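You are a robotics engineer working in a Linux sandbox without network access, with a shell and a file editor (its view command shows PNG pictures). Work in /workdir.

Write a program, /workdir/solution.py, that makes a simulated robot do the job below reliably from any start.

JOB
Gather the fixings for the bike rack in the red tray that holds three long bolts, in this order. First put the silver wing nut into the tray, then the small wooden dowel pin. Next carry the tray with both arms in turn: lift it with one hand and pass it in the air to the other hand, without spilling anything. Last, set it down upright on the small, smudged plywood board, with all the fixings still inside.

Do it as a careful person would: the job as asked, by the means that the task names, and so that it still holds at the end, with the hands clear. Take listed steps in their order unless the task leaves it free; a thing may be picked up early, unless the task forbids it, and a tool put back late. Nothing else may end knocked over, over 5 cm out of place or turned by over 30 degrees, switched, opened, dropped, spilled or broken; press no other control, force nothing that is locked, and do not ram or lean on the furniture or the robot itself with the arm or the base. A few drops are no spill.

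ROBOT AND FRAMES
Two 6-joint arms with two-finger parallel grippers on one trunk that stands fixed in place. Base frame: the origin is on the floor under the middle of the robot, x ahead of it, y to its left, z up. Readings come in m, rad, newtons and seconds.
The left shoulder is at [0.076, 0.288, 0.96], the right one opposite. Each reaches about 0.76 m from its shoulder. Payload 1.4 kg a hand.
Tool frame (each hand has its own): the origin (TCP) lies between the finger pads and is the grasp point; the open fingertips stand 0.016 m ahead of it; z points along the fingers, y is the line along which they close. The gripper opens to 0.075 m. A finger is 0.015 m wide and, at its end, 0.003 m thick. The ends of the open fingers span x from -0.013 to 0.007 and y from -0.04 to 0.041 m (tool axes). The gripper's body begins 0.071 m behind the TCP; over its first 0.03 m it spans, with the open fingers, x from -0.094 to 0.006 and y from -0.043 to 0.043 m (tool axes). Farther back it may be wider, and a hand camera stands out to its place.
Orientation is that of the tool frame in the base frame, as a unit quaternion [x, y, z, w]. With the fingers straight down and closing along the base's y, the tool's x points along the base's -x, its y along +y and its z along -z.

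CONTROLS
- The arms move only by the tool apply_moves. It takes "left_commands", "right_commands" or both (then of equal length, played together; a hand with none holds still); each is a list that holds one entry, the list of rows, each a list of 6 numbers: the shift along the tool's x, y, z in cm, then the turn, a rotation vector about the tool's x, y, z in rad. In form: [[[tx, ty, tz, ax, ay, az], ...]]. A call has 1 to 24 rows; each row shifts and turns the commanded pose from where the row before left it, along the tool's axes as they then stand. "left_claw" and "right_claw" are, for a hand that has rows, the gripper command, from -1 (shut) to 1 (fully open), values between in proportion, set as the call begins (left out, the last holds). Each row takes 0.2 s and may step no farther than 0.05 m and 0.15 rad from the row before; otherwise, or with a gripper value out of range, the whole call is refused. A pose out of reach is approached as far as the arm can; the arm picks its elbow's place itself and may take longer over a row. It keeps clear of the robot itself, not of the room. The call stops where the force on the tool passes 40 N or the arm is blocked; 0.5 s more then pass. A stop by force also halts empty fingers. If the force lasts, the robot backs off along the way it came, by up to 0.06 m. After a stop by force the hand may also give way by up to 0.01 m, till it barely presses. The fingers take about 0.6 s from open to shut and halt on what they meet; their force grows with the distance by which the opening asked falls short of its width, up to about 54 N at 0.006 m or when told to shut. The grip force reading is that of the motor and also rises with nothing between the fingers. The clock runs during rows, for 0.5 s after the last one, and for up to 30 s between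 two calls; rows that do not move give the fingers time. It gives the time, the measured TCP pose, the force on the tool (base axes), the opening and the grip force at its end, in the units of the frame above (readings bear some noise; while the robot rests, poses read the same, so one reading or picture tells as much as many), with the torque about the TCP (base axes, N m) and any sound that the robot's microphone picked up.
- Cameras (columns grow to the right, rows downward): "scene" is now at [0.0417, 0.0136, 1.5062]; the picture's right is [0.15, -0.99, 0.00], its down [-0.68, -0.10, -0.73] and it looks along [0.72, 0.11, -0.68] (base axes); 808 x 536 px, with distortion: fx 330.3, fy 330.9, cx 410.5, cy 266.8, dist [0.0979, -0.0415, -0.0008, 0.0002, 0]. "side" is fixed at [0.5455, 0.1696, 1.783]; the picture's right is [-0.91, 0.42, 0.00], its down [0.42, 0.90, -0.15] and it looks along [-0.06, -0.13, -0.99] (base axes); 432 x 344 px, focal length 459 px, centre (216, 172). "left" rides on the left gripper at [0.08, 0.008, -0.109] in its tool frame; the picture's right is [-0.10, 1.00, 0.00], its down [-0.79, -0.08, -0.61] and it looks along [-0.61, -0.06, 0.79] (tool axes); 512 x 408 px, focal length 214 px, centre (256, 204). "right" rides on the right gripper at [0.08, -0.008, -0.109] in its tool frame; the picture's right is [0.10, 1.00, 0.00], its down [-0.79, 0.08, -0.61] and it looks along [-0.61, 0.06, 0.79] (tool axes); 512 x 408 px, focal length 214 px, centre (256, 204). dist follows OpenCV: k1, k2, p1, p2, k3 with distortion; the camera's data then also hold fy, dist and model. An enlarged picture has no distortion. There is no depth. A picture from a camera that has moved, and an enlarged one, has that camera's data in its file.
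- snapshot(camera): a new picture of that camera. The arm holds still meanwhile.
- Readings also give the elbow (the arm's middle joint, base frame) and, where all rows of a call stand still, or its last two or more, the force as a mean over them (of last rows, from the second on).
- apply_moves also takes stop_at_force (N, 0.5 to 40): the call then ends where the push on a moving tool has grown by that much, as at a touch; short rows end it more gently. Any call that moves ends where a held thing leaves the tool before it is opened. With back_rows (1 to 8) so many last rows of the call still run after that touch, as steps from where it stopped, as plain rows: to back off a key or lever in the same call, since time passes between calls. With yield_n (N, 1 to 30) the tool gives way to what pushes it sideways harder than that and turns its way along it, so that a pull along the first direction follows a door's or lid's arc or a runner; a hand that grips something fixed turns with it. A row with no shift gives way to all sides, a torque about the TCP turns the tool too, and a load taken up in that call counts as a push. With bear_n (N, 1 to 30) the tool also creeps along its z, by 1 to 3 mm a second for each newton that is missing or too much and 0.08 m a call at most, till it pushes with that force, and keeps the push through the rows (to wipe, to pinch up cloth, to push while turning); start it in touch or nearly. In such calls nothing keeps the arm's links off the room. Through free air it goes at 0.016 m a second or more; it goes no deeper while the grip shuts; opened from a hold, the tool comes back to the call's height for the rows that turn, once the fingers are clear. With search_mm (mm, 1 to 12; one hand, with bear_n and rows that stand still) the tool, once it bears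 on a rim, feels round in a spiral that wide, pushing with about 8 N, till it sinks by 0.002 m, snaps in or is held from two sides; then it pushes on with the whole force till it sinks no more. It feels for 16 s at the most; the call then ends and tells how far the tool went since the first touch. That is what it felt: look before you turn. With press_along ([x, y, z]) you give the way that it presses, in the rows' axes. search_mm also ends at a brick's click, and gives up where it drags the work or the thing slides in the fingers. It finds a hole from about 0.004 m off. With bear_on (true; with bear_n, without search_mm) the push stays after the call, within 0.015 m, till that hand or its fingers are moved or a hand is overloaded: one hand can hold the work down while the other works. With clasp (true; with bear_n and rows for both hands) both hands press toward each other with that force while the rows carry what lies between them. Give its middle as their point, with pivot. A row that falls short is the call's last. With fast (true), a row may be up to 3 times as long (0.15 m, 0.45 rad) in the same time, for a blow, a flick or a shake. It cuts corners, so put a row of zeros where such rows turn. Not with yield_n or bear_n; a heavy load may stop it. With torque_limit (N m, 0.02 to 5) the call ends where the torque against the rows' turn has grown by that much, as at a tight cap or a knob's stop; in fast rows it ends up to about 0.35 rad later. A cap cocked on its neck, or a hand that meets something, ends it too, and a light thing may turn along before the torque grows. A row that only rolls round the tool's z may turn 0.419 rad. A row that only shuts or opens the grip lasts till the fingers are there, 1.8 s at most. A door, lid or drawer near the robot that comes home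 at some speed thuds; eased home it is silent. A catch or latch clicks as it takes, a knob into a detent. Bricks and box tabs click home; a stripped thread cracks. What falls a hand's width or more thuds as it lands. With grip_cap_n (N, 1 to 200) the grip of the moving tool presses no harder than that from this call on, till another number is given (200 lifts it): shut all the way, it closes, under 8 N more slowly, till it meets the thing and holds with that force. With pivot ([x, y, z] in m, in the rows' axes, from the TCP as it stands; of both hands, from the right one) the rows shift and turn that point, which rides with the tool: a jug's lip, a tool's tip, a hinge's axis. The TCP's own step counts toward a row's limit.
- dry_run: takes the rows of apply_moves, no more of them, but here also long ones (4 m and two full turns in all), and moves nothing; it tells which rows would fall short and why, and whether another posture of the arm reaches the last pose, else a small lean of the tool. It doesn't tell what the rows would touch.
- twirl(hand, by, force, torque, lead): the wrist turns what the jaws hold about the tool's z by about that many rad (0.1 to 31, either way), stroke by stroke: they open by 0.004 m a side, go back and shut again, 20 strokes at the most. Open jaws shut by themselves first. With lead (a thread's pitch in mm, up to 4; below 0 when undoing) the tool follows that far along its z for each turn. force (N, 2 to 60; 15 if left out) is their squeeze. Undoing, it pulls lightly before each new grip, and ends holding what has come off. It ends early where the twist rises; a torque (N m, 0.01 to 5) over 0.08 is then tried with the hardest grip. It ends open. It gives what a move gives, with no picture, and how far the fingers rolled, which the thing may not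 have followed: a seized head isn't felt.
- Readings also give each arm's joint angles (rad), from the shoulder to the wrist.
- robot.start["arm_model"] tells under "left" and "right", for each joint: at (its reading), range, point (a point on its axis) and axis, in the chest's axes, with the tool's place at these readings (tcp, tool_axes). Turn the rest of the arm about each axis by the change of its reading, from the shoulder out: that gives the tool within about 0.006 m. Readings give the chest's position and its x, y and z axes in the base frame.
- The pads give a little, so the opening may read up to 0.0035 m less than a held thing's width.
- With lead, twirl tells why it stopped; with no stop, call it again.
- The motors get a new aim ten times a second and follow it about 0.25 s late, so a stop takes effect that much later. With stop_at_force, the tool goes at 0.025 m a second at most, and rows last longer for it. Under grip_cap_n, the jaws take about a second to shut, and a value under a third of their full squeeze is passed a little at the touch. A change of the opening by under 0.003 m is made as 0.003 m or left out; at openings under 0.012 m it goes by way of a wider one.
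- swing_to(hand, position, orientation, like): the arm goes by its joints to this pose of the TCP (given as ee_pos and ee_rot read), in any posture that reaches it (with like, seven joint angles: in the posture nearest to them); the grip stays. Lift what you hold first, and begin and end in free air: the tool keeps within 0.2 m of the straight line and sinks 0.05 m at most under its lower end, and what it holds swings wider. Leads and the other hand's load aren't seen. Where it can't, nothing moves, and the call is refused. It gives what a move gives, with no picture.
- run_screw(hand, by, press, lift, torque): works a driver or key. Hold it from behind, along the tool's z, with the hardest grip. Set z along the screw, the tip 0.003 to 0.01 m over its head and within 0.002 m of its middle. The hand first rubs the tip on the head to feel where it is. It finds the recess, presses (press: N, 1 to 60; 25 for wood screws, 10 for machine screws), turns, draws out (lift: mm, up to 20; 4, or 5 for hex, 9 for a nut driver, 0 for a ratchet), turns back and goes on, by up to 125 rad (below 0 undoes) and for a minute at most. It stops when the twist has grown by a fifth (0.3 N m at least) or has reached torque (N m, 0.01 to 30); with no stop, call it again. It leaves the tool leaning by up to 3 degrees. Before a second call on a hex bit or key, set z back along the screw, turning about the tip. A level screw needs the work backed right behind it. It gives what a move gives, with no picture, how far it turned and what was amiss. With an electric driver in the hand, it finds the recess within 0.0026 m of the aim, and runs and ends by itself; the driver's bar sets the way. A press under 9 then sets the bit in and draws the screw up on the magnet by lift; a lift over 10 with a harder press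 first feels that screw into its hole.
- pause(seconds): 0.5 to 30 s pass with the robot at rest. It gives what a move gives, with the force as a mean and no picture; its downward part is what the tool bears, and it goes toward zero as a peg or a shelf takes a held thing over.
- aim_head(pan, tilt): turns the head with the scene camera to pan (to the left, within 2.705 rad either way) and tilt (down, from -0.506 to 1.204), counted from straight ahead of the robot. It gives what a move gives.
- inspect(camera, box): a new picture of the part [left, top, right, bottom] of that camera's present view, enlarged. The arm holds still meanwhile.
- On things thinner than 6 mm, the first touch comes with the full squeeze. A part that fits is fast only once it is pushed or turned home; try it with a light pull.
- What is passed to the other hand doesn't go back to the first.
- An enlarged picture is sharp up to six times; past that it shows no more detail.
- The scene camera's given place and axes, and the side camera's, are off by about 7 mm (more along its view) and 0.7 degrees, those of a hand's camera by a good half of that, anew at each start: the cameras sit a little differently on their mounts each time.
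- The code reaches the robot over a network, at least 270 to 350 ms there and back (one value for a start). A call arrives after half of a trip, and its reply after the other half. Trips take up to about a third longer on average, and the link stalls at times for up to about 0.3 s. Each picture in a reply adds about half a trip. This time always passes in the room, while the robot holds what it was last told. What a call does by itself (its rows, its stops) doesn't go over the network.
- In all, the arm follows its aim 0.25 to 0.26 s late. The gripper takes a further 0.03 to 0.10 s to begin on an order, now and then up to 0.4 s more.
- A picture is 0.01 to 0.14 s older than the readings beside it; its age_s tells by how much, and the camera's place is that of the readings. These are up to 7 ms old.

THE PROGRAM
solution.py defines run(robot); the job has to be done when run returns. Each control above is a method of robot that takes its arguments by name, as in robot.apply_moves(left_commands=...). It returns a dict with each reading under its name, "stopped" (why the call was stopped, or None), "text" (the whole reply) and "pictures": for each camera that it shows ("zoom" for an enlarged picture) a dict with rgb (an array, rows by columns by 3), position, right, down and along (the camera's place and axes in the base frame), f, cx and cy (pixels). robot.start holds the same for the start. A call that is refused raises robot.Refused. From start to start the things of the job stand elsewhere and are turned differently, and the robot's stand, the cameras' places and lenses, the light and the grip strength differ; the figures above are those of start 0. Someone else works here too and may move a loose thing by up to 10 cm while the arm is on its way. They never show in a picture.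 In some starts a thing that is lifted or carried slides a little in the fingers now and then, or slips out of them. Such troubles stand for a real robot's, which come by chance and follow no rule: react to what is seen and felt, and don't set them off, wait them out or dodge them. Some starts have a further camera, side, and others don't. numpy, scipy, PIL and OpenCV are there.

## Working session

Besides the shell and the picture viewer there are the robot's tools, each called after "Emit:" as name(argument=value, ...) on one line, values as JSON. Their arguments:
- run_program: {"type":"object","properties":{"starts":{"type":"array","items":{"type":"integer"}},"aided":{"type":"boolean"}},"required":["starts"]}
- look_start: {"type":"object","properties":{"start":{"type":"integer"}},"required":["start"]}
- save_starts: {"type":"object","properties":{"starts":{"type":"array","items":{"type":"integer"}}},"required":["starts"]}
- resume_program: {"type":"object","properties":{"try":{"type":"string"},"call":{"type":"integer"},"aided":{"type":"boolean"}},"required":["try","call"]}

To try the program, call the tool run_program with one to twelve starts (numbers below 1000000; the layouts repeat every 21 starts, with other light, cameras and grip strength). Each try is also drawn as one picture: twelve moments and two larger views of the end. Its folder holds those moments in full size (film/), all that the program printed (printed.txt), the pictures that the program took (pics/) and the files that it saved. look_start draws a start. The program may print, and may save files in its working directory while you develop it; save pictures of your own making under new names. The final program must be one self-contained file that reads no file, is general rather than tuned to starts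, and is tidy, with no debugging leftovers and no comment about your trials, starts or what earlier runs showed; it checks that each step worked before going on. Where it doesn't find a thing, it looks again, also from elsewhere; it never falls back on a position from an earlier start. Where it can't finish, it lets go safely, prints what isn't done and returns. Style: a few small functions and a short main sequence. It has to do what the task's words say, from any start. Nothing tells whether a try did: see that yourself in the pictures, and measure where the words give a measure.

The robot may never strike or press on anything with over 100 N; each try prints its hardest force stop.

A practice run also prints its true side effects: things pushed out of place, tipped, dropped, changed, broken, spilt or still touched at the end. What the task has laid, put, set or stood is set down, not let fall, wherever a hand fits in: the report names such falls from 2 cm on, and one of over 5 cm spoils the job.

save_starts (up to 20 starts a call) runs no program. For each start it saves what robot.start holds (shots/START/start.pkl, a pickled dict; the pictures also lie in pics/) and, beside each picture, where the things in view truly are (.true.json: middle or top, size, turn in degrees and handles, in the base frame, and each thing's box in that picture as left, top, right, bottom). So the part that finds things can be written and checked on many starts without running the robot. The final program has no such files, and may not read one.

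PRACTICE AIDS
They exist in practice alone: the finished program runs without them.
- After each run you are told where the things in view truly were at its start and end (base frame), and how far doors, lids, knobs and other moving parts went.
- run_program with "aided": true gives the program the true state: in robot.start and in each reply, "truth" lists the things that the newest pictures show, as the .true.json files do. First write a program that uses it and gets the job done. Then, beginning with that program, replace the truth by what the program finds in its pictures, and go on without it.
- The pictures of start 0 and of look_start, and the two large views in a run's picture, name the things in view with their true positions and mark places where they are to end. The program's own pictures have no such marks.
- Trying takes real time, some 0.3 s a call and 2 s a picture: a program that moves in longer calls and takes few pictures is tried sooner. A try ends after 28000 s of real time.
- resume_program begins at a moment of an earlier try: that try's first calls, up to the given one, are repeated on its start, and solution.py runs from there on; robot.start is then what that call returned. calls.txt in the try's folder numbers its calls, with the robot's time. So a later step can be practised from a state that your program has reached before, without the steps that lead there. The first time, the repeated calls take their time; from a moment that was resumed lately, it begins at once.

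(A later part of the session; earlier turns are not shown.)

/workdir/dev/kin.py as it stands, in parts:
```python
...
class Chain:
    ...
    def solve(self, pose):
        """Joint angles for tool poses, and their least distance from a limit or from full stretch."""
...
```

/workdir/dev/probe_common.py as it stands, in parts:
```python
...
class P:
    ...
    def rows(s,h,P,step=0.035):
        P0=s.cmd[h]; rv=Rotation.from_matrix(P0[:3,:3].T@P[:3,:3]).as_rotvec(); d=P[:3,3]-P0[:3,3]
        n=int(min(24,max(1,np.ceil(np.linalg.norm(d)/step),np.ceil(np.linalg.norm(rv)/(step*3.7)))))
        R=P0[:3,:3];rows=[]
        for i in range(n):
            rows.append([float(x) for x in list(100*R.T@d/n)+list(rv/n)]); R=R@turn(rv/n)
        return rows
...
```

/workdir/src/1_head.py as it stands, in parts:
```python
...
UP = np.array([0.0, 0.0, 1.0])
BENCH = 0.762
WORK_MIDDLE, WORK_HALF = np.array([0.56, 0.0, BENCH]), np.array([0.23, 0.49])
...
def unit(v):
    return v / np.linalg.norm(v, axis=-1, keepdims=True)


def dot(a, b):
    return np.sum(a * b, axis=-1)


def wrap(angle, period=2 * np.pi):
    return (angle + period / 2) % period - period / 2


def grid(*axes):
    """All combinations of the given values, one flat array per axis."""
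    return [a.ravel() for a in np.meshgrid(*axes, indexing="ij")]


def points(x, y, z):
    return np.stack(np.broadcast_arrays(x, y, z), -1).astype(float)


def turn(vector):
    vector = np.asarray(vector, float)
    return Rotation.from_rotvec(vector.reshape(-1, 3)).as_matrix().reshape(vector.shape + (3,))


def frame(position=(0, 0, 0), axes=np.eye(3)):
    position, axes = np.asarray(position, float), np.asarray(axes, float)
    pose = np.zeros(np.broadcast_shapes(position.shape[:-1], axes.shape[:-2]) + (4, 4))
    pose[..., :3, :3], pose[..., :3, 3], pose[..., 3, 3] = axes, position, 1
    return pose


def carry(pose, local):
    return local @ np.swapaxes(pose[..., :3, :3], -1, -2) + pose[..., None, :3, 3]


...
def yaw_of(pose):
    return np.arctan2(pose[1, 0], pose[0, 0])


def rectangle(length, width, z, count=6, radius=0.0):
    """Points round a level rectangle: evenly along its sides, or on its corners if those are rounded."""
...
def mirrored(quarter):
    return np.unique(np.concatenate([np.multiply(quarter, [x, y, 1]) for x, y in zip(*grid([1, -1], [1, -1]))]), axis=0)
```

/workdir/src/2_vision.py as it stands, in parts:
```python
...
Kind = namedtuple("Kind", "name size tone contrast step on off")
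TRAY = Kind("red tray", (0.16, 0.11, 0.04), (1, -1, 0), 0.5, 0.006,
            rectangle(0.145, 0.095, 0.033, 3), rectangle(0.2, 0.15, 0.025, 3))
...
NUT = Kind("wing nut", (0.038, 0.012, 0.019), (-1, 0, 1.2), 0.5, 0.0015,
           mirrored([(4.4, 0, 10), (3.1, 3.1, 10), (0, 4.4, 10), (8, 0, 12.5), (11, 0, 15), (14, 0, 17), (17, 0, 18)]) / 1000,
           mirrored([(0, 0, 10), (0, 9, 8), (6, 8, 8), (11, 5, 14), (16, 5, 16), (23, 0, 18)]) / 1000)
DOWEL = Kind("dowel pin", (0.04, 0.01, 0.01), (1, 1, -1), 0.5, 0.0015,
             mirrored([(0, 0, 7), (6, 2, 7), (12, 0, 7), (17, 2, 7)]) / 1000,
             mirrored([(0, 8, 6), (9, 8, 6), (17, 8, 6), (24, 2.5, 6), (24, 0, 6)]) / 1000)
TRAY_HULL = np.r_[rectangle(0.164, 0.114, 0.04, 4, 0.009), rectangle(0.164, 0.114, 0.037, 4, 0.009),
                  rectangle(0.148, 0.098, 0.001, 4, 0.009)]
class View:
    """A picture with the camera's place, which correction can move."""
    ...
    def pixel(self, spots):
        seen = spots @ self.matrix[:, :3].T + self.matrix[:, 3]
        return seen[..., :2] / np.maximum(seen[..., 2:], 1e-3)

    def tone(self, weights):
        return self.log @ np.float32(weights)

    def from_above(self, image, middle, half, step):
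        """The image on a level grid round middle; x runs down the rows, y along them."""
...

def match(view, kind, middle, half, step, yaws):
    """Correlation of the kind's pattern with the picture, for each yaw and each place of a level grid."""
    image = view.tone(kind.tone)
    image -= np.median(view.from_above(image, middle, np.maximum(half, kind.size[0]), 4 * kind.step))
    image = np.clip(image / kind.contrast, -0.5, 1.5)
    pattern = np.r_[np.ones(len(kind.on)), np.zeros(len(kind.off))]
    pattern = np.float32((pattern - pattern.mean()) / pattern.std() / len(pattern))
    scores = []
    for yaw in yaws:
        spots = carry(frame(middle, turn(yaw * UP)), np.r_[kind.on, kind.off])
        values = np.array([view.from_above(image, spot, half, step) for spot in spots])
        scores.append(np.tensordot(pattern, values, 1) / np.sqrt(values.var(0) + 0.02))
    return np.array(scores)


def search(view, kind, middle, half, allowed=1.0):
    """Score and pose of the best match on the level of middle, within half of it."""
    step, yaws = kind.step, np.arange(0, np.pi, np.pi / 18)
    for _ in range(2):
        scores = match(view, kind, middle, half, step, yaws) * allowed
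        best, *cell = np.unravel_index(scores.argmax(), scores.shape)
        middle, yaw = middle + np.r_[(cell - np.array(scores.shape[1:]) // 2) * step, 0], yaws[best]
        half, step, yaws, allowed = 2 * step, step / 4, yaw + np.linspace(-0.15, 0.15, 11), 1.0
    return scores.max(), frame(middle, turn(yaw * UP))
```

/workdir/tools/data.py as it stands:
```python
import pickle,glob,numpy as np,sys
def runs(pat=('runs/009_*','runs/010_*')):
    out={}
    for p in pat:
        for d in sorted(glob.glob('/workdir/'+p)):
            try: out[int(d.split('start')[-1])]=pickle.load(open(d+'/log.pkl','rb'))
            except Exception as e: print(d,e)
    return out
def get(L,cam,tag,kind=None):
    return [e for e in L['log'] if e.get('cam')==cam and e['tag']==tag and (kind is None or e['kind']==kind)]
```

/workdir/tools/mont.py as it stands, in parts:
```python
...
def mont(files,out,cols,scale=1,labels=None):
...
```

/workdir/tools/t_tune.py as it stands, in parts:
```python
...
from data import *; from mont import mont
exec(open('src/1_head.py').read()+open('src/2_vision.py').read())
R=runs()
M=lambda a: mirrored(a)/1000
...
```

```bash
cd /workdir; python3 - <<'EOF'
s=open('src/2_vision.py').read()
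a=s.index('def match('); b=s.index('def search(')
s=s[:a]+'''def match(view, kind, middle, half, step, yaws):
    """How well the kind's pattern fits the picture (1 at best), for each yaw and each place of a level grid."""
    image, scores = view.tone(kind.tone) / kind.contrast, []
    for yaw in yaws:
        on, off = (np.array([view.from_above(image, spot, half, step) for spot in carry(frame(middle, turn(yaw * UP)), spots)])
                   for spots in (kind.on, kind.off))
        ground = np.sort(off, 0)[len(off) // 2]
        scores.append(np.clip(on - ground, -0.3, 1).mean(0) - 1.5 * np.clip(off - ground, 0, 1).mean(0))
    return np.array(scores)


'''+s[b:]
open('src/2_vision.py','w').write(s)
s=open('tools/t_tune.py').read()
a=s.index("V={"); b=s.index('def one')
s=s[:a]+'''off3=[(0, 11, 8), (10, 8, 12), (16, 6, 16), (23, 0, 18),(22,5,18)]
don=[(0, 0, 7), (6, 2, 7), (12, 0, 7), (17, 2, 7)]; doff=[(0, 8, 6), (14, 8, 6), (24, 2, 6),(28,0,6)]
N=lambda t,c,a,b: NUT._replace(tone=t,contrast=c,on=M(a),off=M(b)); D=lambda t,c,a,b: DOWEL._replace(tone=t,contrast=c,on=M(a),off=M(b))
V={'n1':N((-1,0,1),.2,on2,off2),'n2':N((-1,0,1),.3,on2,off3),'n3':N((-1,0,1),.2,on1,off3),'n4':N((-1,0,1),.2,on2,off3),
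'd1':D((1,1,-1),.35,don,doff),'d2':D((0,1.5,-.5),.3,don,doff),'d3':D((.5,1.5,-1),.3,don,doff)}
'''+s[b:]
open('tools/t_tune.py','w').write(s)
EOF
time python3 tools/t_tune.py
```

```text
n1 true min 0.56 mean 0.76 false max 0.52 mean 0.45 [(35, [0.56, 0.48, 0.71, 0.15]), (21, [0.56, 0.44, 0.7, 0.22]), (56, [0.6, 0.46, 0.7, 0.19])]
n2 true min 0.51 mean 0.71 false max 0.51 mean 0.45 [(35, [0.51, 0.49, 0.71, 0.15]), (21, [0.51, 0.46, 0.7, 0.22]), (56, [0.55, 0.47, 0.7, 0.19])]
n3 true min 0.63 mean 0.79 false max 0.66 mean 0.55 [(56, [0.63, 0.59, 0.7, 0.19]), (21, [0.65, 0.57, 0.7, 0.21]), (37, [0.68, 0.59, 0.73, 0.13])]
n4 true min 0.60 mean 0.77 false max 0.59 mean 0.50 [(35, [0.6, 0.55, 0.71, 0.15]), (56, [0.61, 0.54, 0.7, 0.19]), (21, [0.6, 0.49, 0.7, 0.22])]
d1 true min 0.80 mean 0.88 false max 0.66 mean 0.60 [(22, [0.85, 0.66, 0.51, 0.14]), (56, [0.81, 0.61, 0.73, 0.26]), (41, [0.8, 0.6, 0.69, 0.37])]
d2 true min 0.74 mean 0.87 false max 0.63 mean 0.57 [(56, [0.76, 0.6, 0.73, 0.27]), (41, [0.79, 0.61, 0.69, 0.37]), (35, [0.8, 0.62, 0.73, 0.23])]
d3 true min 0.77 mean 0.89 false max 0.68 mean 0.61 [(23, [0.77, 0.62, 0.67, 0.08]), (36, [0.84, 0.68, 0.56, 0.09]), (41, [0.78, 0.62, 0.69, 0.37])]
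real	1m6.058s
user	2m4.413s
sys	0m3.619s
```

```bash
cd /workdir; python3 - <<'EOF'
s=open('tools/t_tune.py').read()
a=s.index("V={'n1'"); b=s.index('def one')
s=s[:a]+'''off4=[(0, 12, 8), (11, 9, 12), (18, 7, 16), (24, 0, 18),(28,4,18)]
on3=[(4.6, 2, 10), (2, 4.6, 10), (9, 0, 13), (12, 0, 15.5), (15, 0, 17), (17, 0, 18)]
V={'n1':N((-1,0,1),.2,on2,off3),'n2':N((-1,0,1),.2,on2,off4),'n3':N((-1,0,1),.2,on1,off4),'n4':N((-1,0,1),.2,on3,off4),'n5':N((-1,0,.9),.15,on2,off4),'n6':N((-1,.5,.5),.12,on2,off4),
'd2':D((0,1.5,-.5),.3,don,doff)}
def match(view, kind, middle, half, step, yaws):
    image, scores = view.tone(kind.tone) / kind.contrast, []
    for yaw in yaws:
        on, off = (np.array([view.from_above(image, spot, half, step) for spot in carry(frame(middle, turn(yaw * UP)), spots)])
                   for spots in (kind.on, kind.off))
        ground = np.sort(off, 0)[len(off) // 2]
        scores.append(np.clip(on - ground, -1, 1).mean(0) - np.minimum((off - ground)**2, 1).mean(0))
    return np.array(scores)
'''+s[b:]
open('tools/t_tune.py','w').write(s)
EOF
time python3 tools/t_tune.py
```

```text
n1 true min 0.66 mean 0.84 false max 0.59 mean 0.54 [(21, [0.66, 0.55, 0.7, 0.21]), (56, [0.69, 0.53, 0.71, 0.18]), (35, [0.68, 0.52, 0.71, 0.15])]
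n2 true min 0.70 mean 0.86 false max 0.68 mean 0.60 [(21, [0.7, 0.58, 0.64, -0.05]), (35, [0.74, 0.62, 0.59, -0.3]), (24, [0.75, 0.6, 0.5, -0.34])]
n3 true min 0.76 mean 0.88 false max 0.72 mean 0.61 [(22, [0.85, 0.72, 0.6, -0.11]), (21, [0.76, 0.6, 0.7, 0.2]), (35, [0.81, 0.64, 0.59, -0.31])]
n4 true min 0.71 mean 0.87 false max 0.72 mean 0.61 [(35, [0.73, 0.62, 0.6, -0.31]), (21, [0.71, 0.58, 0.65, -0.06]), (30, [0.83, 0.66, 0.62, 0.02])]
n5 true min 0.79 mean 0.88 false max 0.72 mean 0.62 [(31, [0.88, 0.72, 0.52, -0.17]), (56, [0.79, 0.62, 0.59, -0.16]), (35, [0.82, 0.64, 0.6, -0.31])]
n6 true min 0.74 mean 0.87 false max 0.70 mean 0.63 [(35, [0.76, 0.65, 0.6, -0.31]), (56, [0.76, 0.62, 0.59, -0.15]), (21, [0.74, 0.59, 0.64, -0.05])]
d2 true min 0.64 mean 0.78 false max 0.70 mean 0.59 [(40, [0.72, 0.66, 0.43, -0.37]), (56, [0.64, 0.58, 0.61, -0.16]), (21, [0.77, 0.7, 0.43, -0.38])]
real	1m10.171s
user	2m13.490s
sys	0m3.831s
```

```bash
cd /workdir; python3 - <<'EOF'
s=open('tools/t_tune.py').read()
s=s.replace("np.minimum((off - ground)**2, 1).mean(0)","1.5*np.clip(np.maximum(off-ground-.15,(ground-off)/3-.3),0,1).mean(0)")
s=s.replace("'n6':N((-1,.5,.5),.12,on2,off4),","'n6':N((-1,0,.9),.15,on2,off3),'d3':D((.5,1.5,-1),.3,don,doff),'d1':D((1,1,-1),.35,don,doff),")
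open('tools/t_tune.py','w').write(s)
EOF
time python3 tools/t_tune.py
```

```text
n1 true min 0.64 mean 0.84 false max 0.58 mean 0.52 [(21, [0.64, 0.55, 0.7, 0.21]), (56, [0.68, 0.54, 0.71, 0.18]), (35, [0.68, 0.53, 0.71, 0.15])]
n2 true min 0.67 mean 0.86 false max 0.62 mean 0.55 [(21, [0.67, 0.6, 0.7, 0.21]), (56, [0.71, 0.59, 0.71, 0.18]), (35, [0.72, 0.57, 0.71, 0.15])]
n3 true min 0.75 mean 0.88 false max 0.65 mean 0.58 [(21, [0.76, 0.65, 0.7, 0.21]), (56, [0.75, 0.59, 0.7, 0.18]), (35, [0.8, 0.61, 0.71, 0.15])]
n4 true min 0.70 mean 0.87 false max 0.61 mean 0.56 [(21, [0.7, 0.6, 0.7, 0.21]), (56, [0.72, 0.57, 0.71, 0.18]), (35, [0.74, 0.58, 0.71, 0.15])]
n5 true min 0.79 mean 0.88 false max 0.64 mean 0.57 [(56, [0.81, 0.61, 0.59, -0.16]), (21, [0.82, 0.61, 0.69, 0.21]), (37, [0.82, 0.61, 0.73, 0.12])]
n6 true min 0.73 mean 0.85 false max 0.60 mean 0.53 [(56, [0.75, 0.59, 0.7, 0.18]), (37, [0.77, 0.6, 0.73, 0.12]), (21, [0.77, 0.6, 0.7, 0.21])]
d3 true min 0.78 mean 0.91 false max 0.75 mean 0.62 [(56, [0.78, 0.69, 0.48, 0.07]), (35, [0.78, 0.66, 0.49, 0.04]), (36, [0.9, 0.75, 0.56, 0.09])]
d1 true min 0.78 mean 0.91 false max 0.74 mean 0.64 [(35, [0.78, 0.67, 0.47, 0.14]), (26, [0.86, 0.71, 0.58, 0.09]), (56, [0.79, 0.62, 0.46, 0.09])]
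d2 true min 0.70 mean 0.89 false max 0.70 mean 0.56 [(56, [0.7, 0.54, 0.73, 0.27]), (35, [0.7, 0.53, 0.73, 0.23]), (29, [0.92, 0.7, 0.43, 0.18])]
real	1m29.725s
user	2m52.387s
sys	0m3.680s
```

```bash
cd /workdir; python3 - <<'EOF'
s=open('src/2_vision.py').read()
a=s.index('TRAY = Kind'); b=s.index('TRAY_HULL')
s=s[:a]+'''TRAY = Kind("red tray", (0.16, 0.11, 0.04), (1, -1, 0), 0.5, 0.008,
            rectangle(0.145, 0.095, 0.033, 3), rectangle(0.2, 0.15, 0.025, 3))
BOARD = Kind("plywood board", (0.14, 0.09, 0.018), (-1, 1.3, 0), 0.18, 0.005,
             np.r_[rectangle(0.136, 0.086, 0.018, 2), rectangle(0.126, 0.076, 0.018, 3)],
             np.r_[rectangle(0.144, 0.094, 0.018, 2), rectangle(0.154, 0.104, 0.018, 3)])
NUT = Kind("wing nut", (0.038, 0.012, 0.019), (-1, 0, 0.9), 0.15, 0.002,
           mirrored([(4.6, 2, 10), (2, 4.6, 10), (0, 5, 9.5), (9, 0, 13), (13, 0, 16), (16, 0, 17.5), (17.5, 0, 18)]) / 1000,
           mirrored([(0, 12, 8), (11, 9, 12), (18, 7, 16), (24, 0, 18), (28, 4, 18)]) / 1000)
DOWEL = Kind("dowel pin", (0.04, 0.01, 0.01), (0, 1.5, -0.5), 0.3, 0.002,
             mirrored([(0, 0, 7), (6, 2, 7), (12, 0, 7), (17, 2, 7)]) / 1000,
             mirrored([(0, 8, 6), (14, 8, 6), (24, 2, 6), (28, 0, 6)]) / 1000)
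'''+s[b:]
a=s.index('def match(')
s=s[:a]+'''def match(view, kind, middle, half, step, yaws):
    """How well the kind's pattern fits the picture (1 at best), for each yaw and each place of a level grid."""
    image, scores = view.tone(kind.tone) / kind.contrast, []
    for pose in frame(middle, turn(yaws[:, None] * UP)):
        on, off = (np.array([view.from_above(image, spot, half, step) for spot in carry(pose, spots)])
                   for spots in (kind.on, kind.off))
        ground = np.sort(off, 0)[len(off) // 2]
        stray = np.clip(np.maximum(off - ground - 0.15, (ground - off) / 3 - 0.3), 0, 1)
        scores.append(np.clip(on - ground, -1, 1).mean(0) - 1.5 * stray.mean(0))
    return np.array(scores)


def search(view, kind, middle, half, allowed=1.0):
    """Score and pose of the best match on the level of middle, within half of it."""
    step, yaws = kind.step, np.arange(0, np.pi, np.pi / 15)
    for softness in (1e-6, 0.02):
        scores = match(view, kind, middle, half, step, yaws) * allowed
        weights = np.exp((scores.ravel() - scores.max()) / softness)
        x, y = (step * (np.arange(count) - count // 2) for count in scores.shape[1:])
        yaw, x, y = np.average(grid(yaws, x, y), 1, weights)
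        middle, yaws = middle + [x, y, 0], yaw + np.linspace(-0.2, 0.2, 11)
        half, step, allowed = 2.5 * step, step / 4, 1.0
    return scores.max(), frame(middle, turn(yaw * UP))


def fit_tray(view, pose, pivot, spread):
    """Move the tray's pose about pivot till its outline lies on the red region's edge.

    spread is the doubt in its three shifts and three turns. Also gives the share of the outline that fits.
    """
    redness = view.tone(TRAY.tone)
    ground = np.clip(np.median(redness), 0.15, 0.55)
    red = np.clip((redness - ground - 0.4) / 0.3, -1, 1)
    red[(view.tone((1, 0, -1)) < 0.45) & (view.log[..., 0] < np.median(view.log[..., 0]) - 0.3)] = np.nan
    scale = np.linalg.norm(view.pixel(pose[:3, 3] + 0.001 * view.pose[:3, 0]) - view.pixel(pose[:3, 3]))

    def moved(x):
        return frame(pivot + x[:3] * spread[:3], turn(x[3:] * spread[3:])) @ frame(-pivot) @ pose

    x = np.zeros(6)
    for reach in scale * np.array([30, 30, 20, 14, 10, 7, 5, 4, 4]):
        corners = TRAY_HULL[cv2.convexHull(np.float32(view.pixel(carry(moved(x), TRAY_HULL))), returnPoints=False)[:, 0]]
        ends = list(zip(corners, np.roll(corners, -1, 0)))
        counts = [int(np.linalg.norm(b - a) / 0.004) + 1 for a, b in ends]
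        spots = np.concatenate([np.linspace(a, b, n, endpoint=False) for (a, b), n in zip(ends, counts)])
        outline = view.pixel(carry(moved(x), spots))
        outward = unit(np.roll(outline, -1, 0) - outline)[:, ::-1] * [1, -1]
        across = np.float32(outline[:, None] + np.linspace(-reach, reach, 41)[:, None] * outward[:, None])
        profile = cv2.remap(red, across, None, cv2.INTER_LINEAR, borderValue=np.nan)
        offset = reach * profile.mean(1)
        seen = np.isfinite(offset) & (np.abs(offset) < max(0.8 * reach, 8 * scale))
        edge = outline[seen] + offset[seen, None] * outward[seen]

        def misfit(x):
            return np.r_[dot(view.pixel(carry(moved(x), spots[seen])) - edge, outward[seen]) / (reach / 4), x / 2]

        x = least_squares(misfit, x, loss="cauchy" if reach < 12 * scale else "soft_l1").x
    return np.mean(np.abs(offset) < 1.5 * scale), moved(x)
'''
open('src/2_vision.py','w').write(s)
EOF
cat > tools/t_fit.py <<'EOF'
import sys,time; sys.path[:0]=['tools']
from data import *; from mont import mont
exec(open('src/1_head.py').read()+open('src/2_vision.py').read())
R=runs()
def draw(pic,v,P,P0=None):
    im=pic['rgb'][...,::-1].copy()
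    for Q,c in((P0,(255,128,0)),(P,(0,255,0))):
        if Q is not None: cv2.polylines(im,[np.int32(16*cv2.convexHull(np.float32(v.pixel(carry(Q,TRAY_HULL)))))],True,c,1,cv2.LINE_AA,4)
    return im
ims=[];lab=[]
rv=lambda A: np.degrees(Rotation.from_matrix(A).as_rotvec())
for k,L in R.items():
    T={t['name']:t for t in get(L,'scene','full')[0]['truth']}; t=T['bolt tray']; TP=frame([*t['centre'][:2],BENCH],turn(np.radians(t['yaw'])*UP))
    v=View(get(L,'scene','all')[0]['pic']); t0=time.time(); sc,P=search(v,TRAY,WORK_MIDDLE,WORK_HALF); t1=time.time()
    sb,B=search(v,BOARD,WORK_MIDDLE,WORK_HALF); b=T['rough plywood blank']
    q,P1=fit_tray(v,P,P[:3,3],np.array([.02,.02,1e-5,1e-5,1e-5,.2])); 
    v2=View(get(L,'scene','tileL')[0]['pic'])
    q2,P2=fit_tray(v2,P1,P[:3,3],np.array([.02,.02,.02,.1,.1,.2])); t2=time.time()
    s='%d %.2f q%.2f %s %4.1f | B %.2f %s %4.1f| free q%.2f z%5.1f n%s'%(k,sc,q,np.int32(1000*(P1-TP)[:2,3]),np.degrees(wrap(yaw_of(P1)-yaw_of(TP),np.pi)),sb,np.int32(1000*(B[:2,3]-b['centre'][:2])),np.degrees(wrap(yaw_of(B)-np.radians(b['yaw']),np.pi)),q2,1000*(P2[2,3]-BENCH),np.degrees(P2[:2,2]).round(1))
    i=[i for i,e in enumerate(L['log']) if e.get('cam')=='left' and e['tag']=='bolt tray'][0]; e=L['log'][i]; r=L['log'][i-1]['r']; tcp=np.array(r['left_ee_pos'])
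    v=View(e['pic']); q3,P3=fit_tray(v,P1,tcp,np.array([.015]*3+[.07]*3))
    W=P1@np.linalg.inv(P3); Wt=TP@np.linalg.inv(P3) if abs(wrap(yaw_of(P1)-yaw_of(TP)))<1 else TP@frame(axes=turn(np.pi*UP))@np.linalg.inv(P3)
    s+=' | hand q%.2f rot%s tcp%s'%(q3,rv(Wt[:3,:3]).round(1),np.int32(1000*(carry(Wt,tcp[None])[0]-tcp)))
    print(s); ims.append(draw(e['pic'],v,P3,P1)[:260]); lab.append('%d %.2f'%(k,q3))
print(t1-t0,t2-t1)
mont(ims,'view/a.png',4,0.95,lab)
EOF
python3 tools/t_fit.py
```

```text
21 1.00 q0.97 [ -9 -10]  0.0 | B 0.95 [-13  -9] -0.2| free q0.94 z -0.4 n[ 1.  -1.2] | hand q0.79 rot[ 1.2 -1.2  0.4] tcp[ 4 -5  1]
22 1.00 q0.92 [2 5] -0.1 | B 0.93 [-1  2] -0.6| free q0.96 z  4.3 n[ 1.2 -0.9] | hand q0.98 rot[-1.6  2.6  2. ] tcp[ 1  2 -7]
23 0.95 q0.74 [ 13 -12] -0.4 | B 0.82 [  9 -12]  0.2| free q0.78 z 11.5 n[-0.1  0.4] | hand q0.59 rot[ 1.8 -2.7  0.2] tcp[1 1 0]
24 0.86 q0.57 [0 3] -1.1 | B 0.95 [-6  6] -1.0| free q0.93 z 11.5 n[ 0.2 -1. ] | hand q0.63 rot[ 3.1  1.1 -0.5] tcp[0 0 1]
25 0.95 q0.84 [ 0 -6]  0.2 | B 0.80 [-1 -5] -0.8| free q1.00 z  9.5 n[1.5 0.4] | hand q0.85 rot[2.7 4.3 0.3] tcp[  3   5 -14]
26 1.00 q0.49 [9 3]  0.5 | B 0.92 [10  1] -0.2| free q0.98 z 20.1 n[1.3 0.1] | hand q0.75 rot[-0.7  0.1  0.5] tcp[ 1 -5 -8]
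27 1.00 q0.96 [-15  -3]  0.7 | B 0.98 [-17   0]  0.5| free q1.00 z -5.3 n[0.8 0.1] | hand q0.87 rot[ 1.4  2.4 -1.9] tcp[-3  4 -2]
28 0.97 q0.73 [11  4] -1.1 | B 0.89 [5 0] -0.0| free q0.88 z 10.2 n[ 0.1 -0.8] | hand q0.75 rot[0.2 1.5 0.1] tcp[-4  6 -1]
29 1.00 q0.75 [-2 10] -1.1 | B 0.96 [-6  9]  0.7| free q0.96 z 14.1 n[ 2.2 -1.1] | hand q0.79 rot[-0.9 -3.3  0.7] tcp[ 0 -1 -3]
30 0.98 q0.50 [15 -1] -2.3 | B 0.87 [15 -7] -0.2| free q0.75 z 19.2 n[-0.9 -0.7] | hand q0.62 rot[-1.   0.2  2. ] tcp[-7  4  3]
31 0.88 q0.48 [11  8]  0.3 | B 0.84 [16  4]  0.7| free q0.78 z 43.2 n[1.  8.3] | hand q0.75 rot[ 5.5  1.3 -0.2] tcp[-6 -2  2]
32 1.00 q0.87 [ 10 -15]  1.0 | B 0.87 [ 12 -16]  0.2| free q1.00 z 12.5 n[0.5 2. ] | hand q0.87 rot[ 0.6 -3.8  2.9] tcp[0 0 0]
33 0.88 q0.47 [13  6]  0.1 | B 0.88 [7 0] -0.7| free q1.00 z 26.4 n[ 0.3 -1.2] | hand q0.75 rot[-0.8 -3.5  0.1] tcp[-11   0   6]
34 0.96 q0.81 [-6  7] -0.3 | B 0.94 [-12   5] -1.4| free q1.00 z 10.5 n[ 1.1 -0.5] | hand q0.96 rot[-2.1 -2.1  4.9] tcp[ 3  0 -3]
35 1.00 q0.87 [  1 -19] -1.0 | B 0.98 [ -5 -15] -0.5| free q0.99 z  2.6 n[ 2.4 -0. ] | hand q0.87 rot[ 2.1  3.  -4.4] tcp[ 0 10 -6]
36 0.98 q0.85 [10 -7] -0.2 | B 0.91 [ 9 -8] -0.1| free q0.99 z  8.6 n[ 0.6 -0.4] | hand q0.77 rot[-0.1  0.7  0.5] tcp[-2  4 -2]
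37 0.87 q0.48 [14  6] -0.7 | B 0.80 [14 -4] -0.5| free q1.00 z 25.9 n[-0.1  0.4] | hand q0.91 rot[-2.8  5.3  2.8] tcp[-5  0 -6]
38 0.89 q0.47 [12  6] -0.8 | B 0.90 [8 8] -1.3| free q0.93 z 12.6 n[-0.1 -0.4] | hand q0.55 rot[ 1.5 -0.6 -0.9] tcp[ 8 -3  1]
39 0.85 q0.67 [8 5] -1.1 | B 0.95 [3 2] -0.5| free q1.00 z 16.5 n[0.8 0.2] | hand q0.69 rot[ 1.1  0.7 -1.4] tcp[6 1 3]
40 1.00 q0.48 [-6 16] -0.1 | B 0.83 [-6 11] -0.2| free q1.00 z 30.3 n[ 1.9 -0.2] | hand q0.75 rot[-2.9 -1.9 -3.6] tcp[  3   3 -11]
41 1.00 q0.98 [9 3] -0.7 | B 0.90 [ 2 10] -0.5| free q0.99 z -8.2 n[-0.  -1.1] | hand q0.92 rot[-0.6 -1.5 -1.5] tcp[3 3 1]
44 0.91 q0.71 [-1  8]  0.3 | B 0.84 [0 5]  0.8| free q0.98 z 13.0 n[1.1 0.2] | hand q0.57 rot[ 1.6 -3.3  0.2] tcp[-5 -1  7]
48 1.00 q0.73 [-2  3]  1.3 | B 0.93 [-4  0]  0.6| free q1.00 z 11.7 n[ 0.3 -0.3] | hand q0.87 rot[ 2.1  2.1 -1.8] tcp[-3  4  1]
56 1.00 q0.95 [-1 11]  0.1 | B 0.98 [-6 18] -0.3| free q0.98 z  3.3 n[ 2.3 -1. ] | hand q0.88 rot[ 1.7  3.3 -4.5] tcp[  0   6 -10]
0.3216063976287842 1.0500669479370117
```

View /workdir/view/a.png

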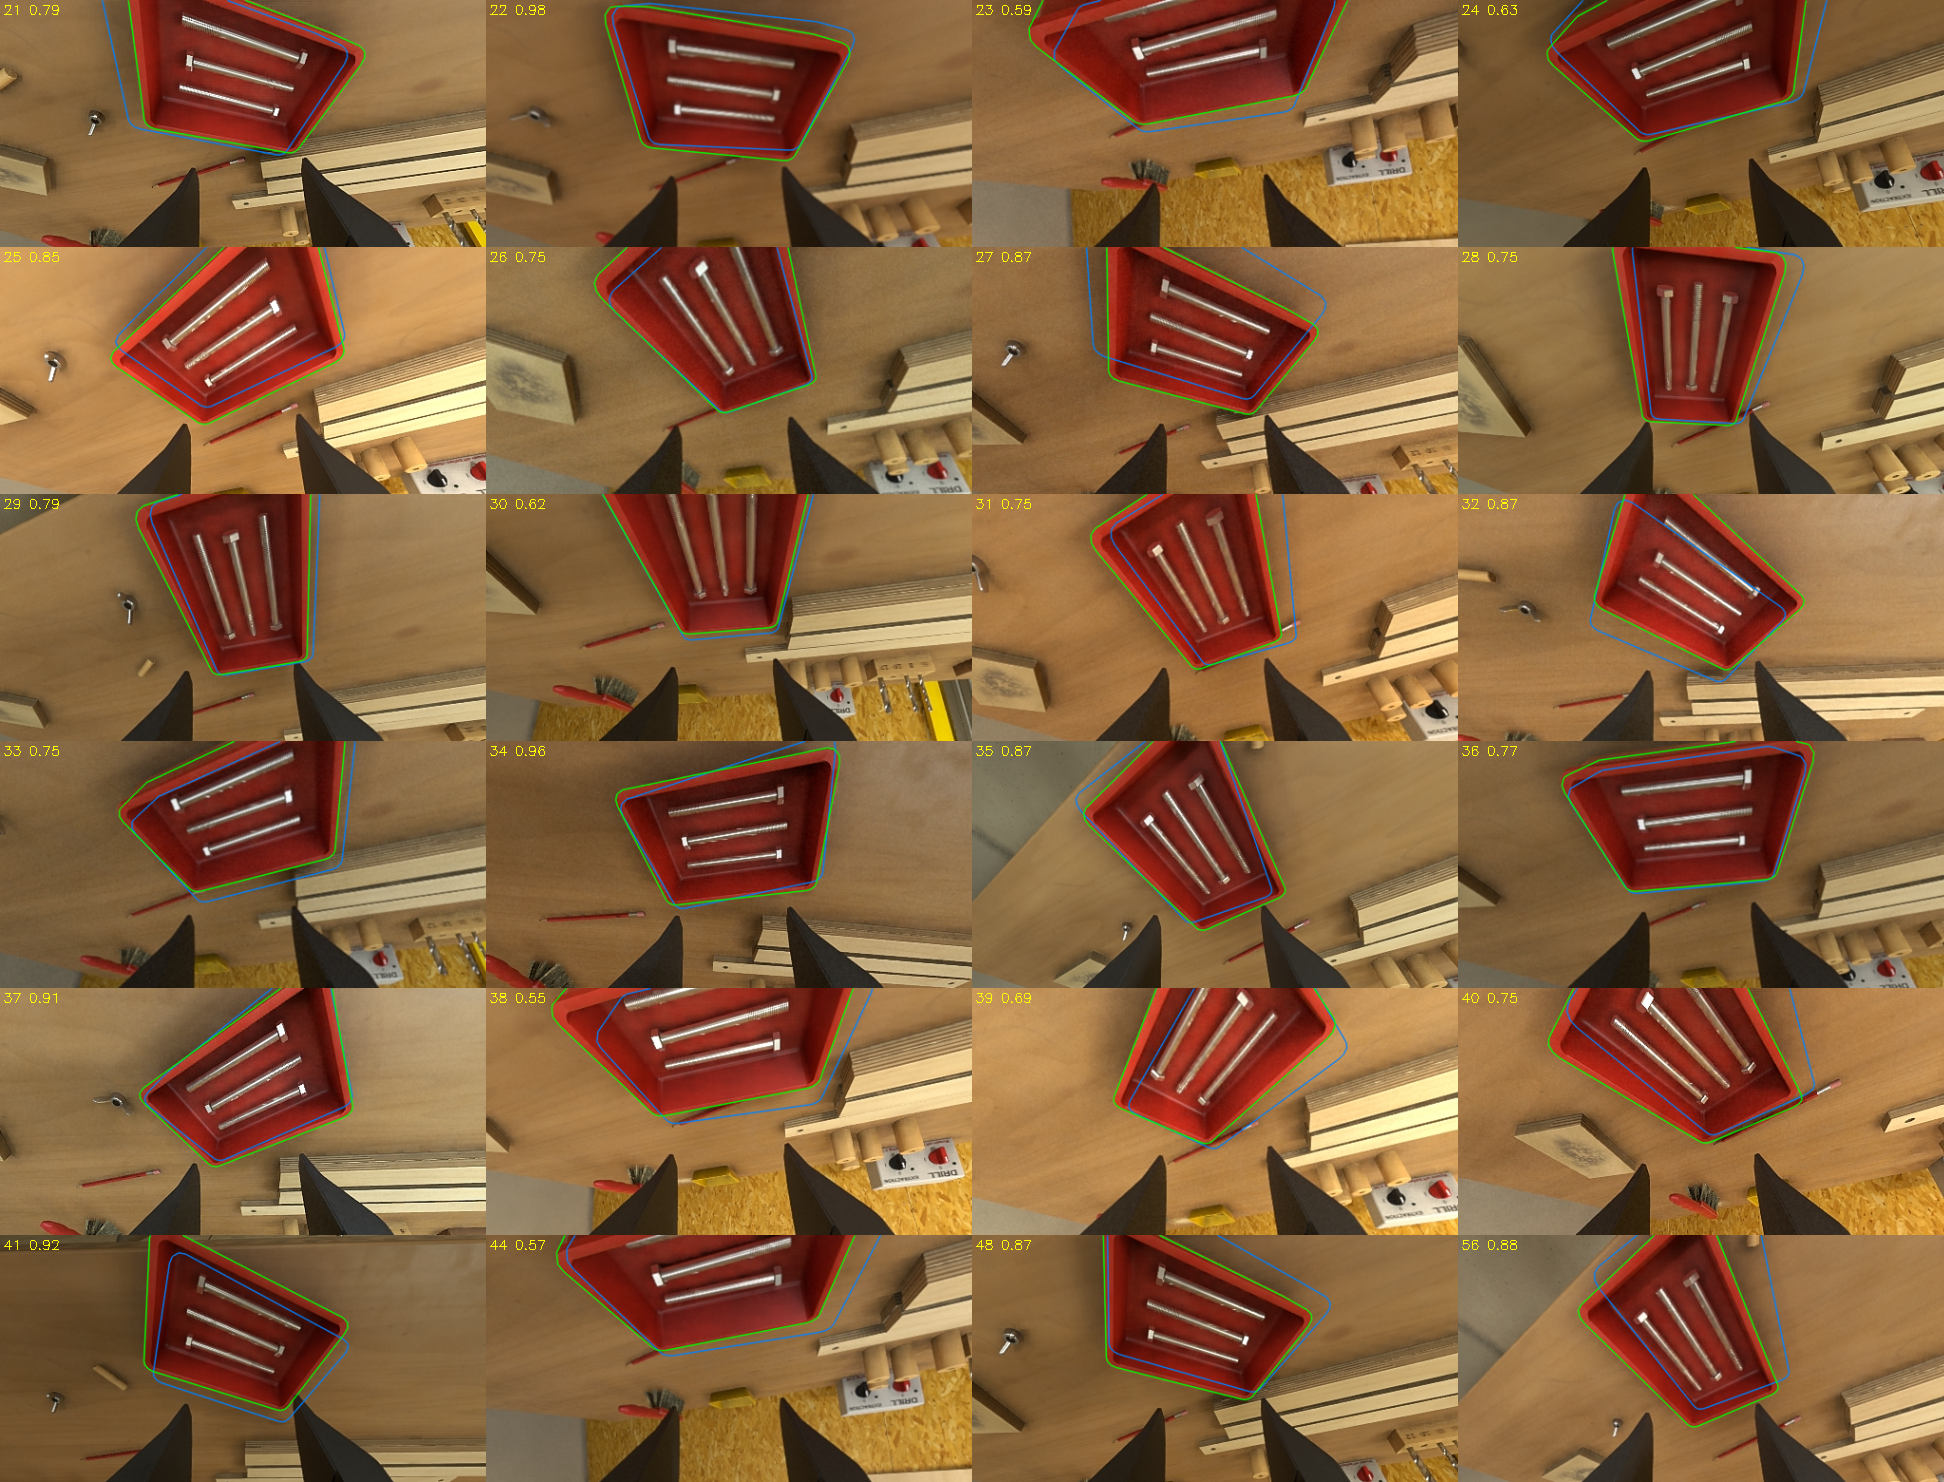

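```bash
cd /workdir; cat > tools/t_shape.py <<'EOF'
import sys,time; sys.path[:0]=['tools']
from data import *; from mont import mont
exec(open('src/1_head.py').read()+open('src/2_vision.py').read().replace("return np.mean(np.abs(offset) < 1.5 * scale), moved(x)","return np.mean(np.abs(offset) < 1.5 * scale), moved(x), edge[np.abs(offset[seen])<2.5*scale], scale"))
R=runs(); D=[]
for k,L in R.items():
    T={t['name']:t for t in get(L,'scene','full')[0]['truth']}; t=T['bolt tray']; TP=frame([*t['centre'][:2],BENCH],turn(np.radians(t['yaw'])*UP))
    for i,e in enumerate(L['log']):
        if (e['kind']=='pic' and e['cam']=='left') or e['tag']=='tileL':
            v=View(e['pic']); u=v.pixel(TP[:3,3]+[0,0,.02])
            if not(0<u[0]<v.log.shape[1] and 0<u[1]<v.log.shape[0]): continue
            head=e['cam']=='scene'
            q,P,edge,sc=fit_tray(v,TP,TP[:3,3] if head else v.pose[:3,3],np.array([.015]*3+[.07]*3))
            if q>.55: D.append((v,P,edge[::2],sc,head,TP))
print(len(D),sum(d[4] for d in D))
def hull(p): return np.r_[rectangle(p[0],p[1],p[7],4,p[2]),rectangle(p[0],p[1],p[7]-p[3],4,p[2]),rectangle(p[4],p[5],0.0005,4,p[6])]
def dist(px,pts):
    h=px[cv2.convexHull(px.astype(np.float32),returnPoints=False)[:,0]]
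    e=np.roll(h,-1,0)-h; n=unit(np.stack([e[:,1],-e[:,0]],1)+1e-12)
    return (pts@n.T-dot(n,h)).max(1)
def res(d,H,x): 
    v,P,edge,sc=d[:4]; return dist(v.pixel(carry(P@frame(x[:3],turn(x[3:])),H)),edge)/(1.5 if d[4] else 1)
p=np.array([.164,.114,.009,.003,.148,.098,.009,.04]); X=[np.zeros(6) for d in D]
free=[1,2,3,4,5,6,7]
for it in range(6):
    A=np.zeros((len(free),)*2); b=np.zeros(len(free)); H=hull(p); Hs=[hull(p+1e-5*np.eye(8)[j]) for j in free]; tot=[]
    for i,d in enumerate(D):
        s=least_squares(lambda x:res(d,H,x),X[i],loss='soft_l1',f_scale=.5,x_scale=[1,1,1,10,10,10],max_nfev=6); X[i]=s.x; r=res(d,H,s.x); w=1/np.sqrt(np.sqrt(1+(r/.5)**2))
        Jx=np.stack([(res(d,H,s.x+1e-6*e)-r)/1e-6 for e in np.eye(6)],1)*w[:,None]; Jp=np.stack([(res(d,h,s.x)-r)/1e-5 for h in Hs],1)*w[:,None]
        Jp-=Jx@np.linalg.lstsq(Jx,Jp,rcond=None)[0]; A+=Jp.T@Jp; b+=Jp.T@(r*w); tot.append(np.abs(r).mean())
    p[free]-=np.linalg.solve(A+1e5*np.eye(len(free)),b); print((1000*p).round(1),np.mean(tot).round(3))
for head in(1,0):
    Q=[(d[1]@frame(x[:3],turn(x[3:])),d[5],d[0].pose[:3,3]) for d,x in zip(D,X) if d[4]==head]
    print(head,'dist ratio',np.mean([np.linalg.norm(a[:3,3]-c)/np.linalg.norm(b[:3,3]-c) for a,b,c in Q]).round(4),np.std([np.linalg.norm(a[:3,3]-c)/np.linalg.norm(b[:3,3]-c) for a,b,c in Q]).round(4),'tilt',np.degrees(np.mean([a[:2,2] for a,b,c in Q],0)).round(2),np.degrees(np.std([a[:2,2] for a,b,c in Q],0)).round(2))
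EOF
time python3 tools/t_shape.py
cat > tools/t_tips.py <<'EOF'
import sys,time; sys.path[:0]=['tools']
from data import *; from mont import mont
exec(open('src/1_head.py').read()+open('src/2_vision.py').read())
R=runs(); ims=[]; lab=[]; out=[]
for k,L in R.items():
  for h in('left','right'):
    i=[i for i,e in enumerate(L['log']) if e.get('cam')==h and e['tag']=='fingers'][0]; e=L['log'][i]; r=L['log'][i-2]['r']
    M=frame(r[h+'_ee_pos'],Rotation.from_quat(r[h+'_ee_rot']).as_matrix()); v=View(e['pic'],np.linalg.inv(M))
    red=v.log[...,0]; finger=np.uint8((v.tone((1,0,-1))<.55)&(red<np.median(red)-.3))
    finger=cv2.morphologyEx(finger,cv2.MORPH_OPEN,np.ones((3,3)))
    lb=cv2.connectedComponents(finger)[1]; im=e['pic']['rgb'][...,::-1].copy(); tips=[]
    for s in(-1,1):
        c=np.int32(v.pixel(np.array([0,s*.042,-.025]))).clip(0,[511,407]); rows,cols=np.nonzero(lb==lb[c[1],c[0]]); top=rows<rows.min()+4
        tips.append([cols[top].mean(),rows.min()]); cv2.circle(im,tuple(np.int32(tips[-1])),2,(0,255,0),-1); cv2.circle(im,tuple(c),2,(255,0,0),-1)
    tips=np.array(tips); P=points(.006,[-.0388,.0388],.0145)
    s=least_squares(lambda x:(v.pixel(P-x)-tips).ravel(),np.zeros(3)); out.append([*(1000*s.x),s.fun[1]])
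    if abs(s.fun[1])>1.6 or len(ims)<4: ims.append(im[140:]); lab.append('%d%s %.1f'%(k,h[0],s.fun[1]))
out=np.array(out); print(out[::2].round(1).T); print(out[1::2].round(1).T); print(np.median(out,0),out.std(0))
mont(ims,'view/a.png',4,.9,lab)
EOF
python3 tools/t_tips.py
```

```text
83 24
[164.  114.6  10.4   2.5 147.1  97.6   8.3  38.8] 0.289
[164.  114.8  10.7   2.1 146.5  97.4   7.8  38.4] 0.253
[164.  114.9  10.7   2.  146.2  97.2   7.5  38.4] 0.249
[164.  114.9  10.7   2.  146.2  97.2   7.5  38.4] 0.248
[164.  114.9  10.7   1.9 146.1  97.2   7.5  38.3] 0.248
[164.  114.9  10.7   1.9 146.1  97.2   7.4  38.3] 0.248
1 dist ratio 0.9829 0.0124 tilt [ 0.15 -0.17] [0.61 1.94]
0 dist ratio 0.9958 0.0259 tilt [-0.05 -0.03] [2.46 1.99]
[[ 1.64000000e+01  4.82000000e+01  1.11986426e+07  2.55000000e+01
   4.70000000e+01  1.50000000e+01  5.80000000e+01  3.40000000e+00
   5.11000000e+01  7.45000000e+01  5.10000000e+00  2.00000000e-01
   2.90000000e+00  1.66000000e+01  1.00000000e+00  4.98000000e+01
   3.00000000e+00  1.09946352e+07  1.66896992e+07  2.22820536e+07
  -2.20000000e+00  4.69000000e+01  6.49000000e+01  2.00000000e-01]
 [ 3.53000000e+01 -4.03000000e+01  1.16499680e+06 -4.23000000e+01
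  -3.97000000e+01  3.37000000e+01 -3.96000000e+01  1.30000000e+00
  -4.07000000e+01 -3.92000000e+01  1.80000000e+00  3.00000000e-01
   7.00000000e-01  3.52000000e+01  4.20000000e+00 -4.19000000e+01
  -1.90000000e+00  1.19612550e+06  1.80548460e+06  2.38588400e+06
   2.60000000e+00 -4.01000000e+01 -4.11000000e+01  7.00000000e-01]
 [-1.41400000e+02 -2.09500000e+02 -6.45536245e+07 -8.26000000e+01
  -2.03900000e+02 -1.21400000e+02 -2.36000000e+02 -3.20000000e+00
  -2.20500000e+02 -2.85800000e+02 -1.00000000e+00  3.20000000e+00
  -5.30000000e+00 -1.27400000e+02 -2.00000000e-01 -2.26700000e+02
  -7.00000000e-01 -6.45881164e+07 -9.68520794e+07 -1.29134136e+08
   1.00000000e-01 -1.95400000e+02 -2.63400000e+02  4.50000000e+00]
 [-1.05300000e+02  1.16500000e+02  0.00000000e+00  1.72100000e+02
   1.17500000e+02 -1.19400000e+02  1.17900000e+02 -5.00000000e-01
   1.17200000e+02  1.12700000e+02 -2.80000000e+00 -4.00000000e-01
  -5.00000000e-01 -1.13400000e+02 -5.00000000e-01  1.09100000e+02
  -1.00000000e+00  0.00000000e+00  0.00000000e+00  0.00000000e+00
  -2.00000000e-01  1.21200000e+02  1.10900000e+02  1.00000000e-01]]
[[ 1.64767796e+07  3.54000000e+01  8.90000000e+00  5.66000000e+01
   7.96000000e+01  6.02000000e+01  5.14000000e+01  5.09000000e+01
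   7.82000000e+01  4.25000000e+01  5.44000000e+01 -1.00000000e+00
  -1.11000000e+01  4.79000000e+01  4.30000000e+00  4.27000000e+01
   3.48000000e+01  1.36000000e+01 -3.61000000e+01  2.18520565e+07
   4.71000000e+01  2.20000000e+00  1.11256211e+07  3.36000000e+01]
 [-1.67719940e+06  4.02000000e+01 -2.40000000e+00  3.96000000e+01
   3.87000000e+01  4.10000000e+01  3.88000000e+01  4.15000000e+01
   4.19000000e+01  4.20000000e+01  3.95000000e+01  1.30000000e+00
  -2.70000000e+00  4.09000000e+01  1.00000000e+00  4.05000000e+01
   3.90000000e+01 -3.39000000e+01  9.60000000e+00 -2.29515230e+06
   4.01000000e+01  3.10000000e+00 -1.18607720e+06 -3.45000000e+01]
 [-9.68908339e+07 -1.85700000e+02 -5.00000000e+00 -2.31500000e+02
  -3.01700000e+02 -2.47800000e+02 -2.21500000e+02 -2.18600000e+02
  -2.93700000e+02 -2.08400000e+02 -2.40400000e+02  6.30000000e+00
   5.20000000e+00 -2.16100000e+02  2.60000000e+00 -1.98600000e+02
  -1.84500000e+02 -1.13200000e+02  2.93000000e+01 -1.29209253e+08
  -2.15200000e+02 -5.40000000e+00 -6.45658740e+07 -1.68400000e+02]
 [-0.00000000e+00 -1.08400000e+02  4.00000000e-01 -1.17400000e+02
  -1.14300000e+02 -1.11800000e+02 -1.12300000e+02 -1.14200000e+02
  -1.12300000e+02 -1.07000000e+02 -1.08500000e+02 -3.00000000e-01
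   8.00000000e-01 -1.12800000e+02  1.10000000e+00 -1.14000000e+02
  -1.04600000e+02  1.18100000e+02  7.32000000e+01 -0.00000000e+00
  -1.10300000e+02 -3.00000000e-01 -0.00000000e+00  1.14800000e+02]]
[  44.80607698    2.17872864 -201.28572388   -0.23609561] [5.84374196e+06 6.64378656e+05 3.41435928e+07 8.72217877e+01]
real	0m22.288s
user	0m20.734s
sys	0m1.723s
```

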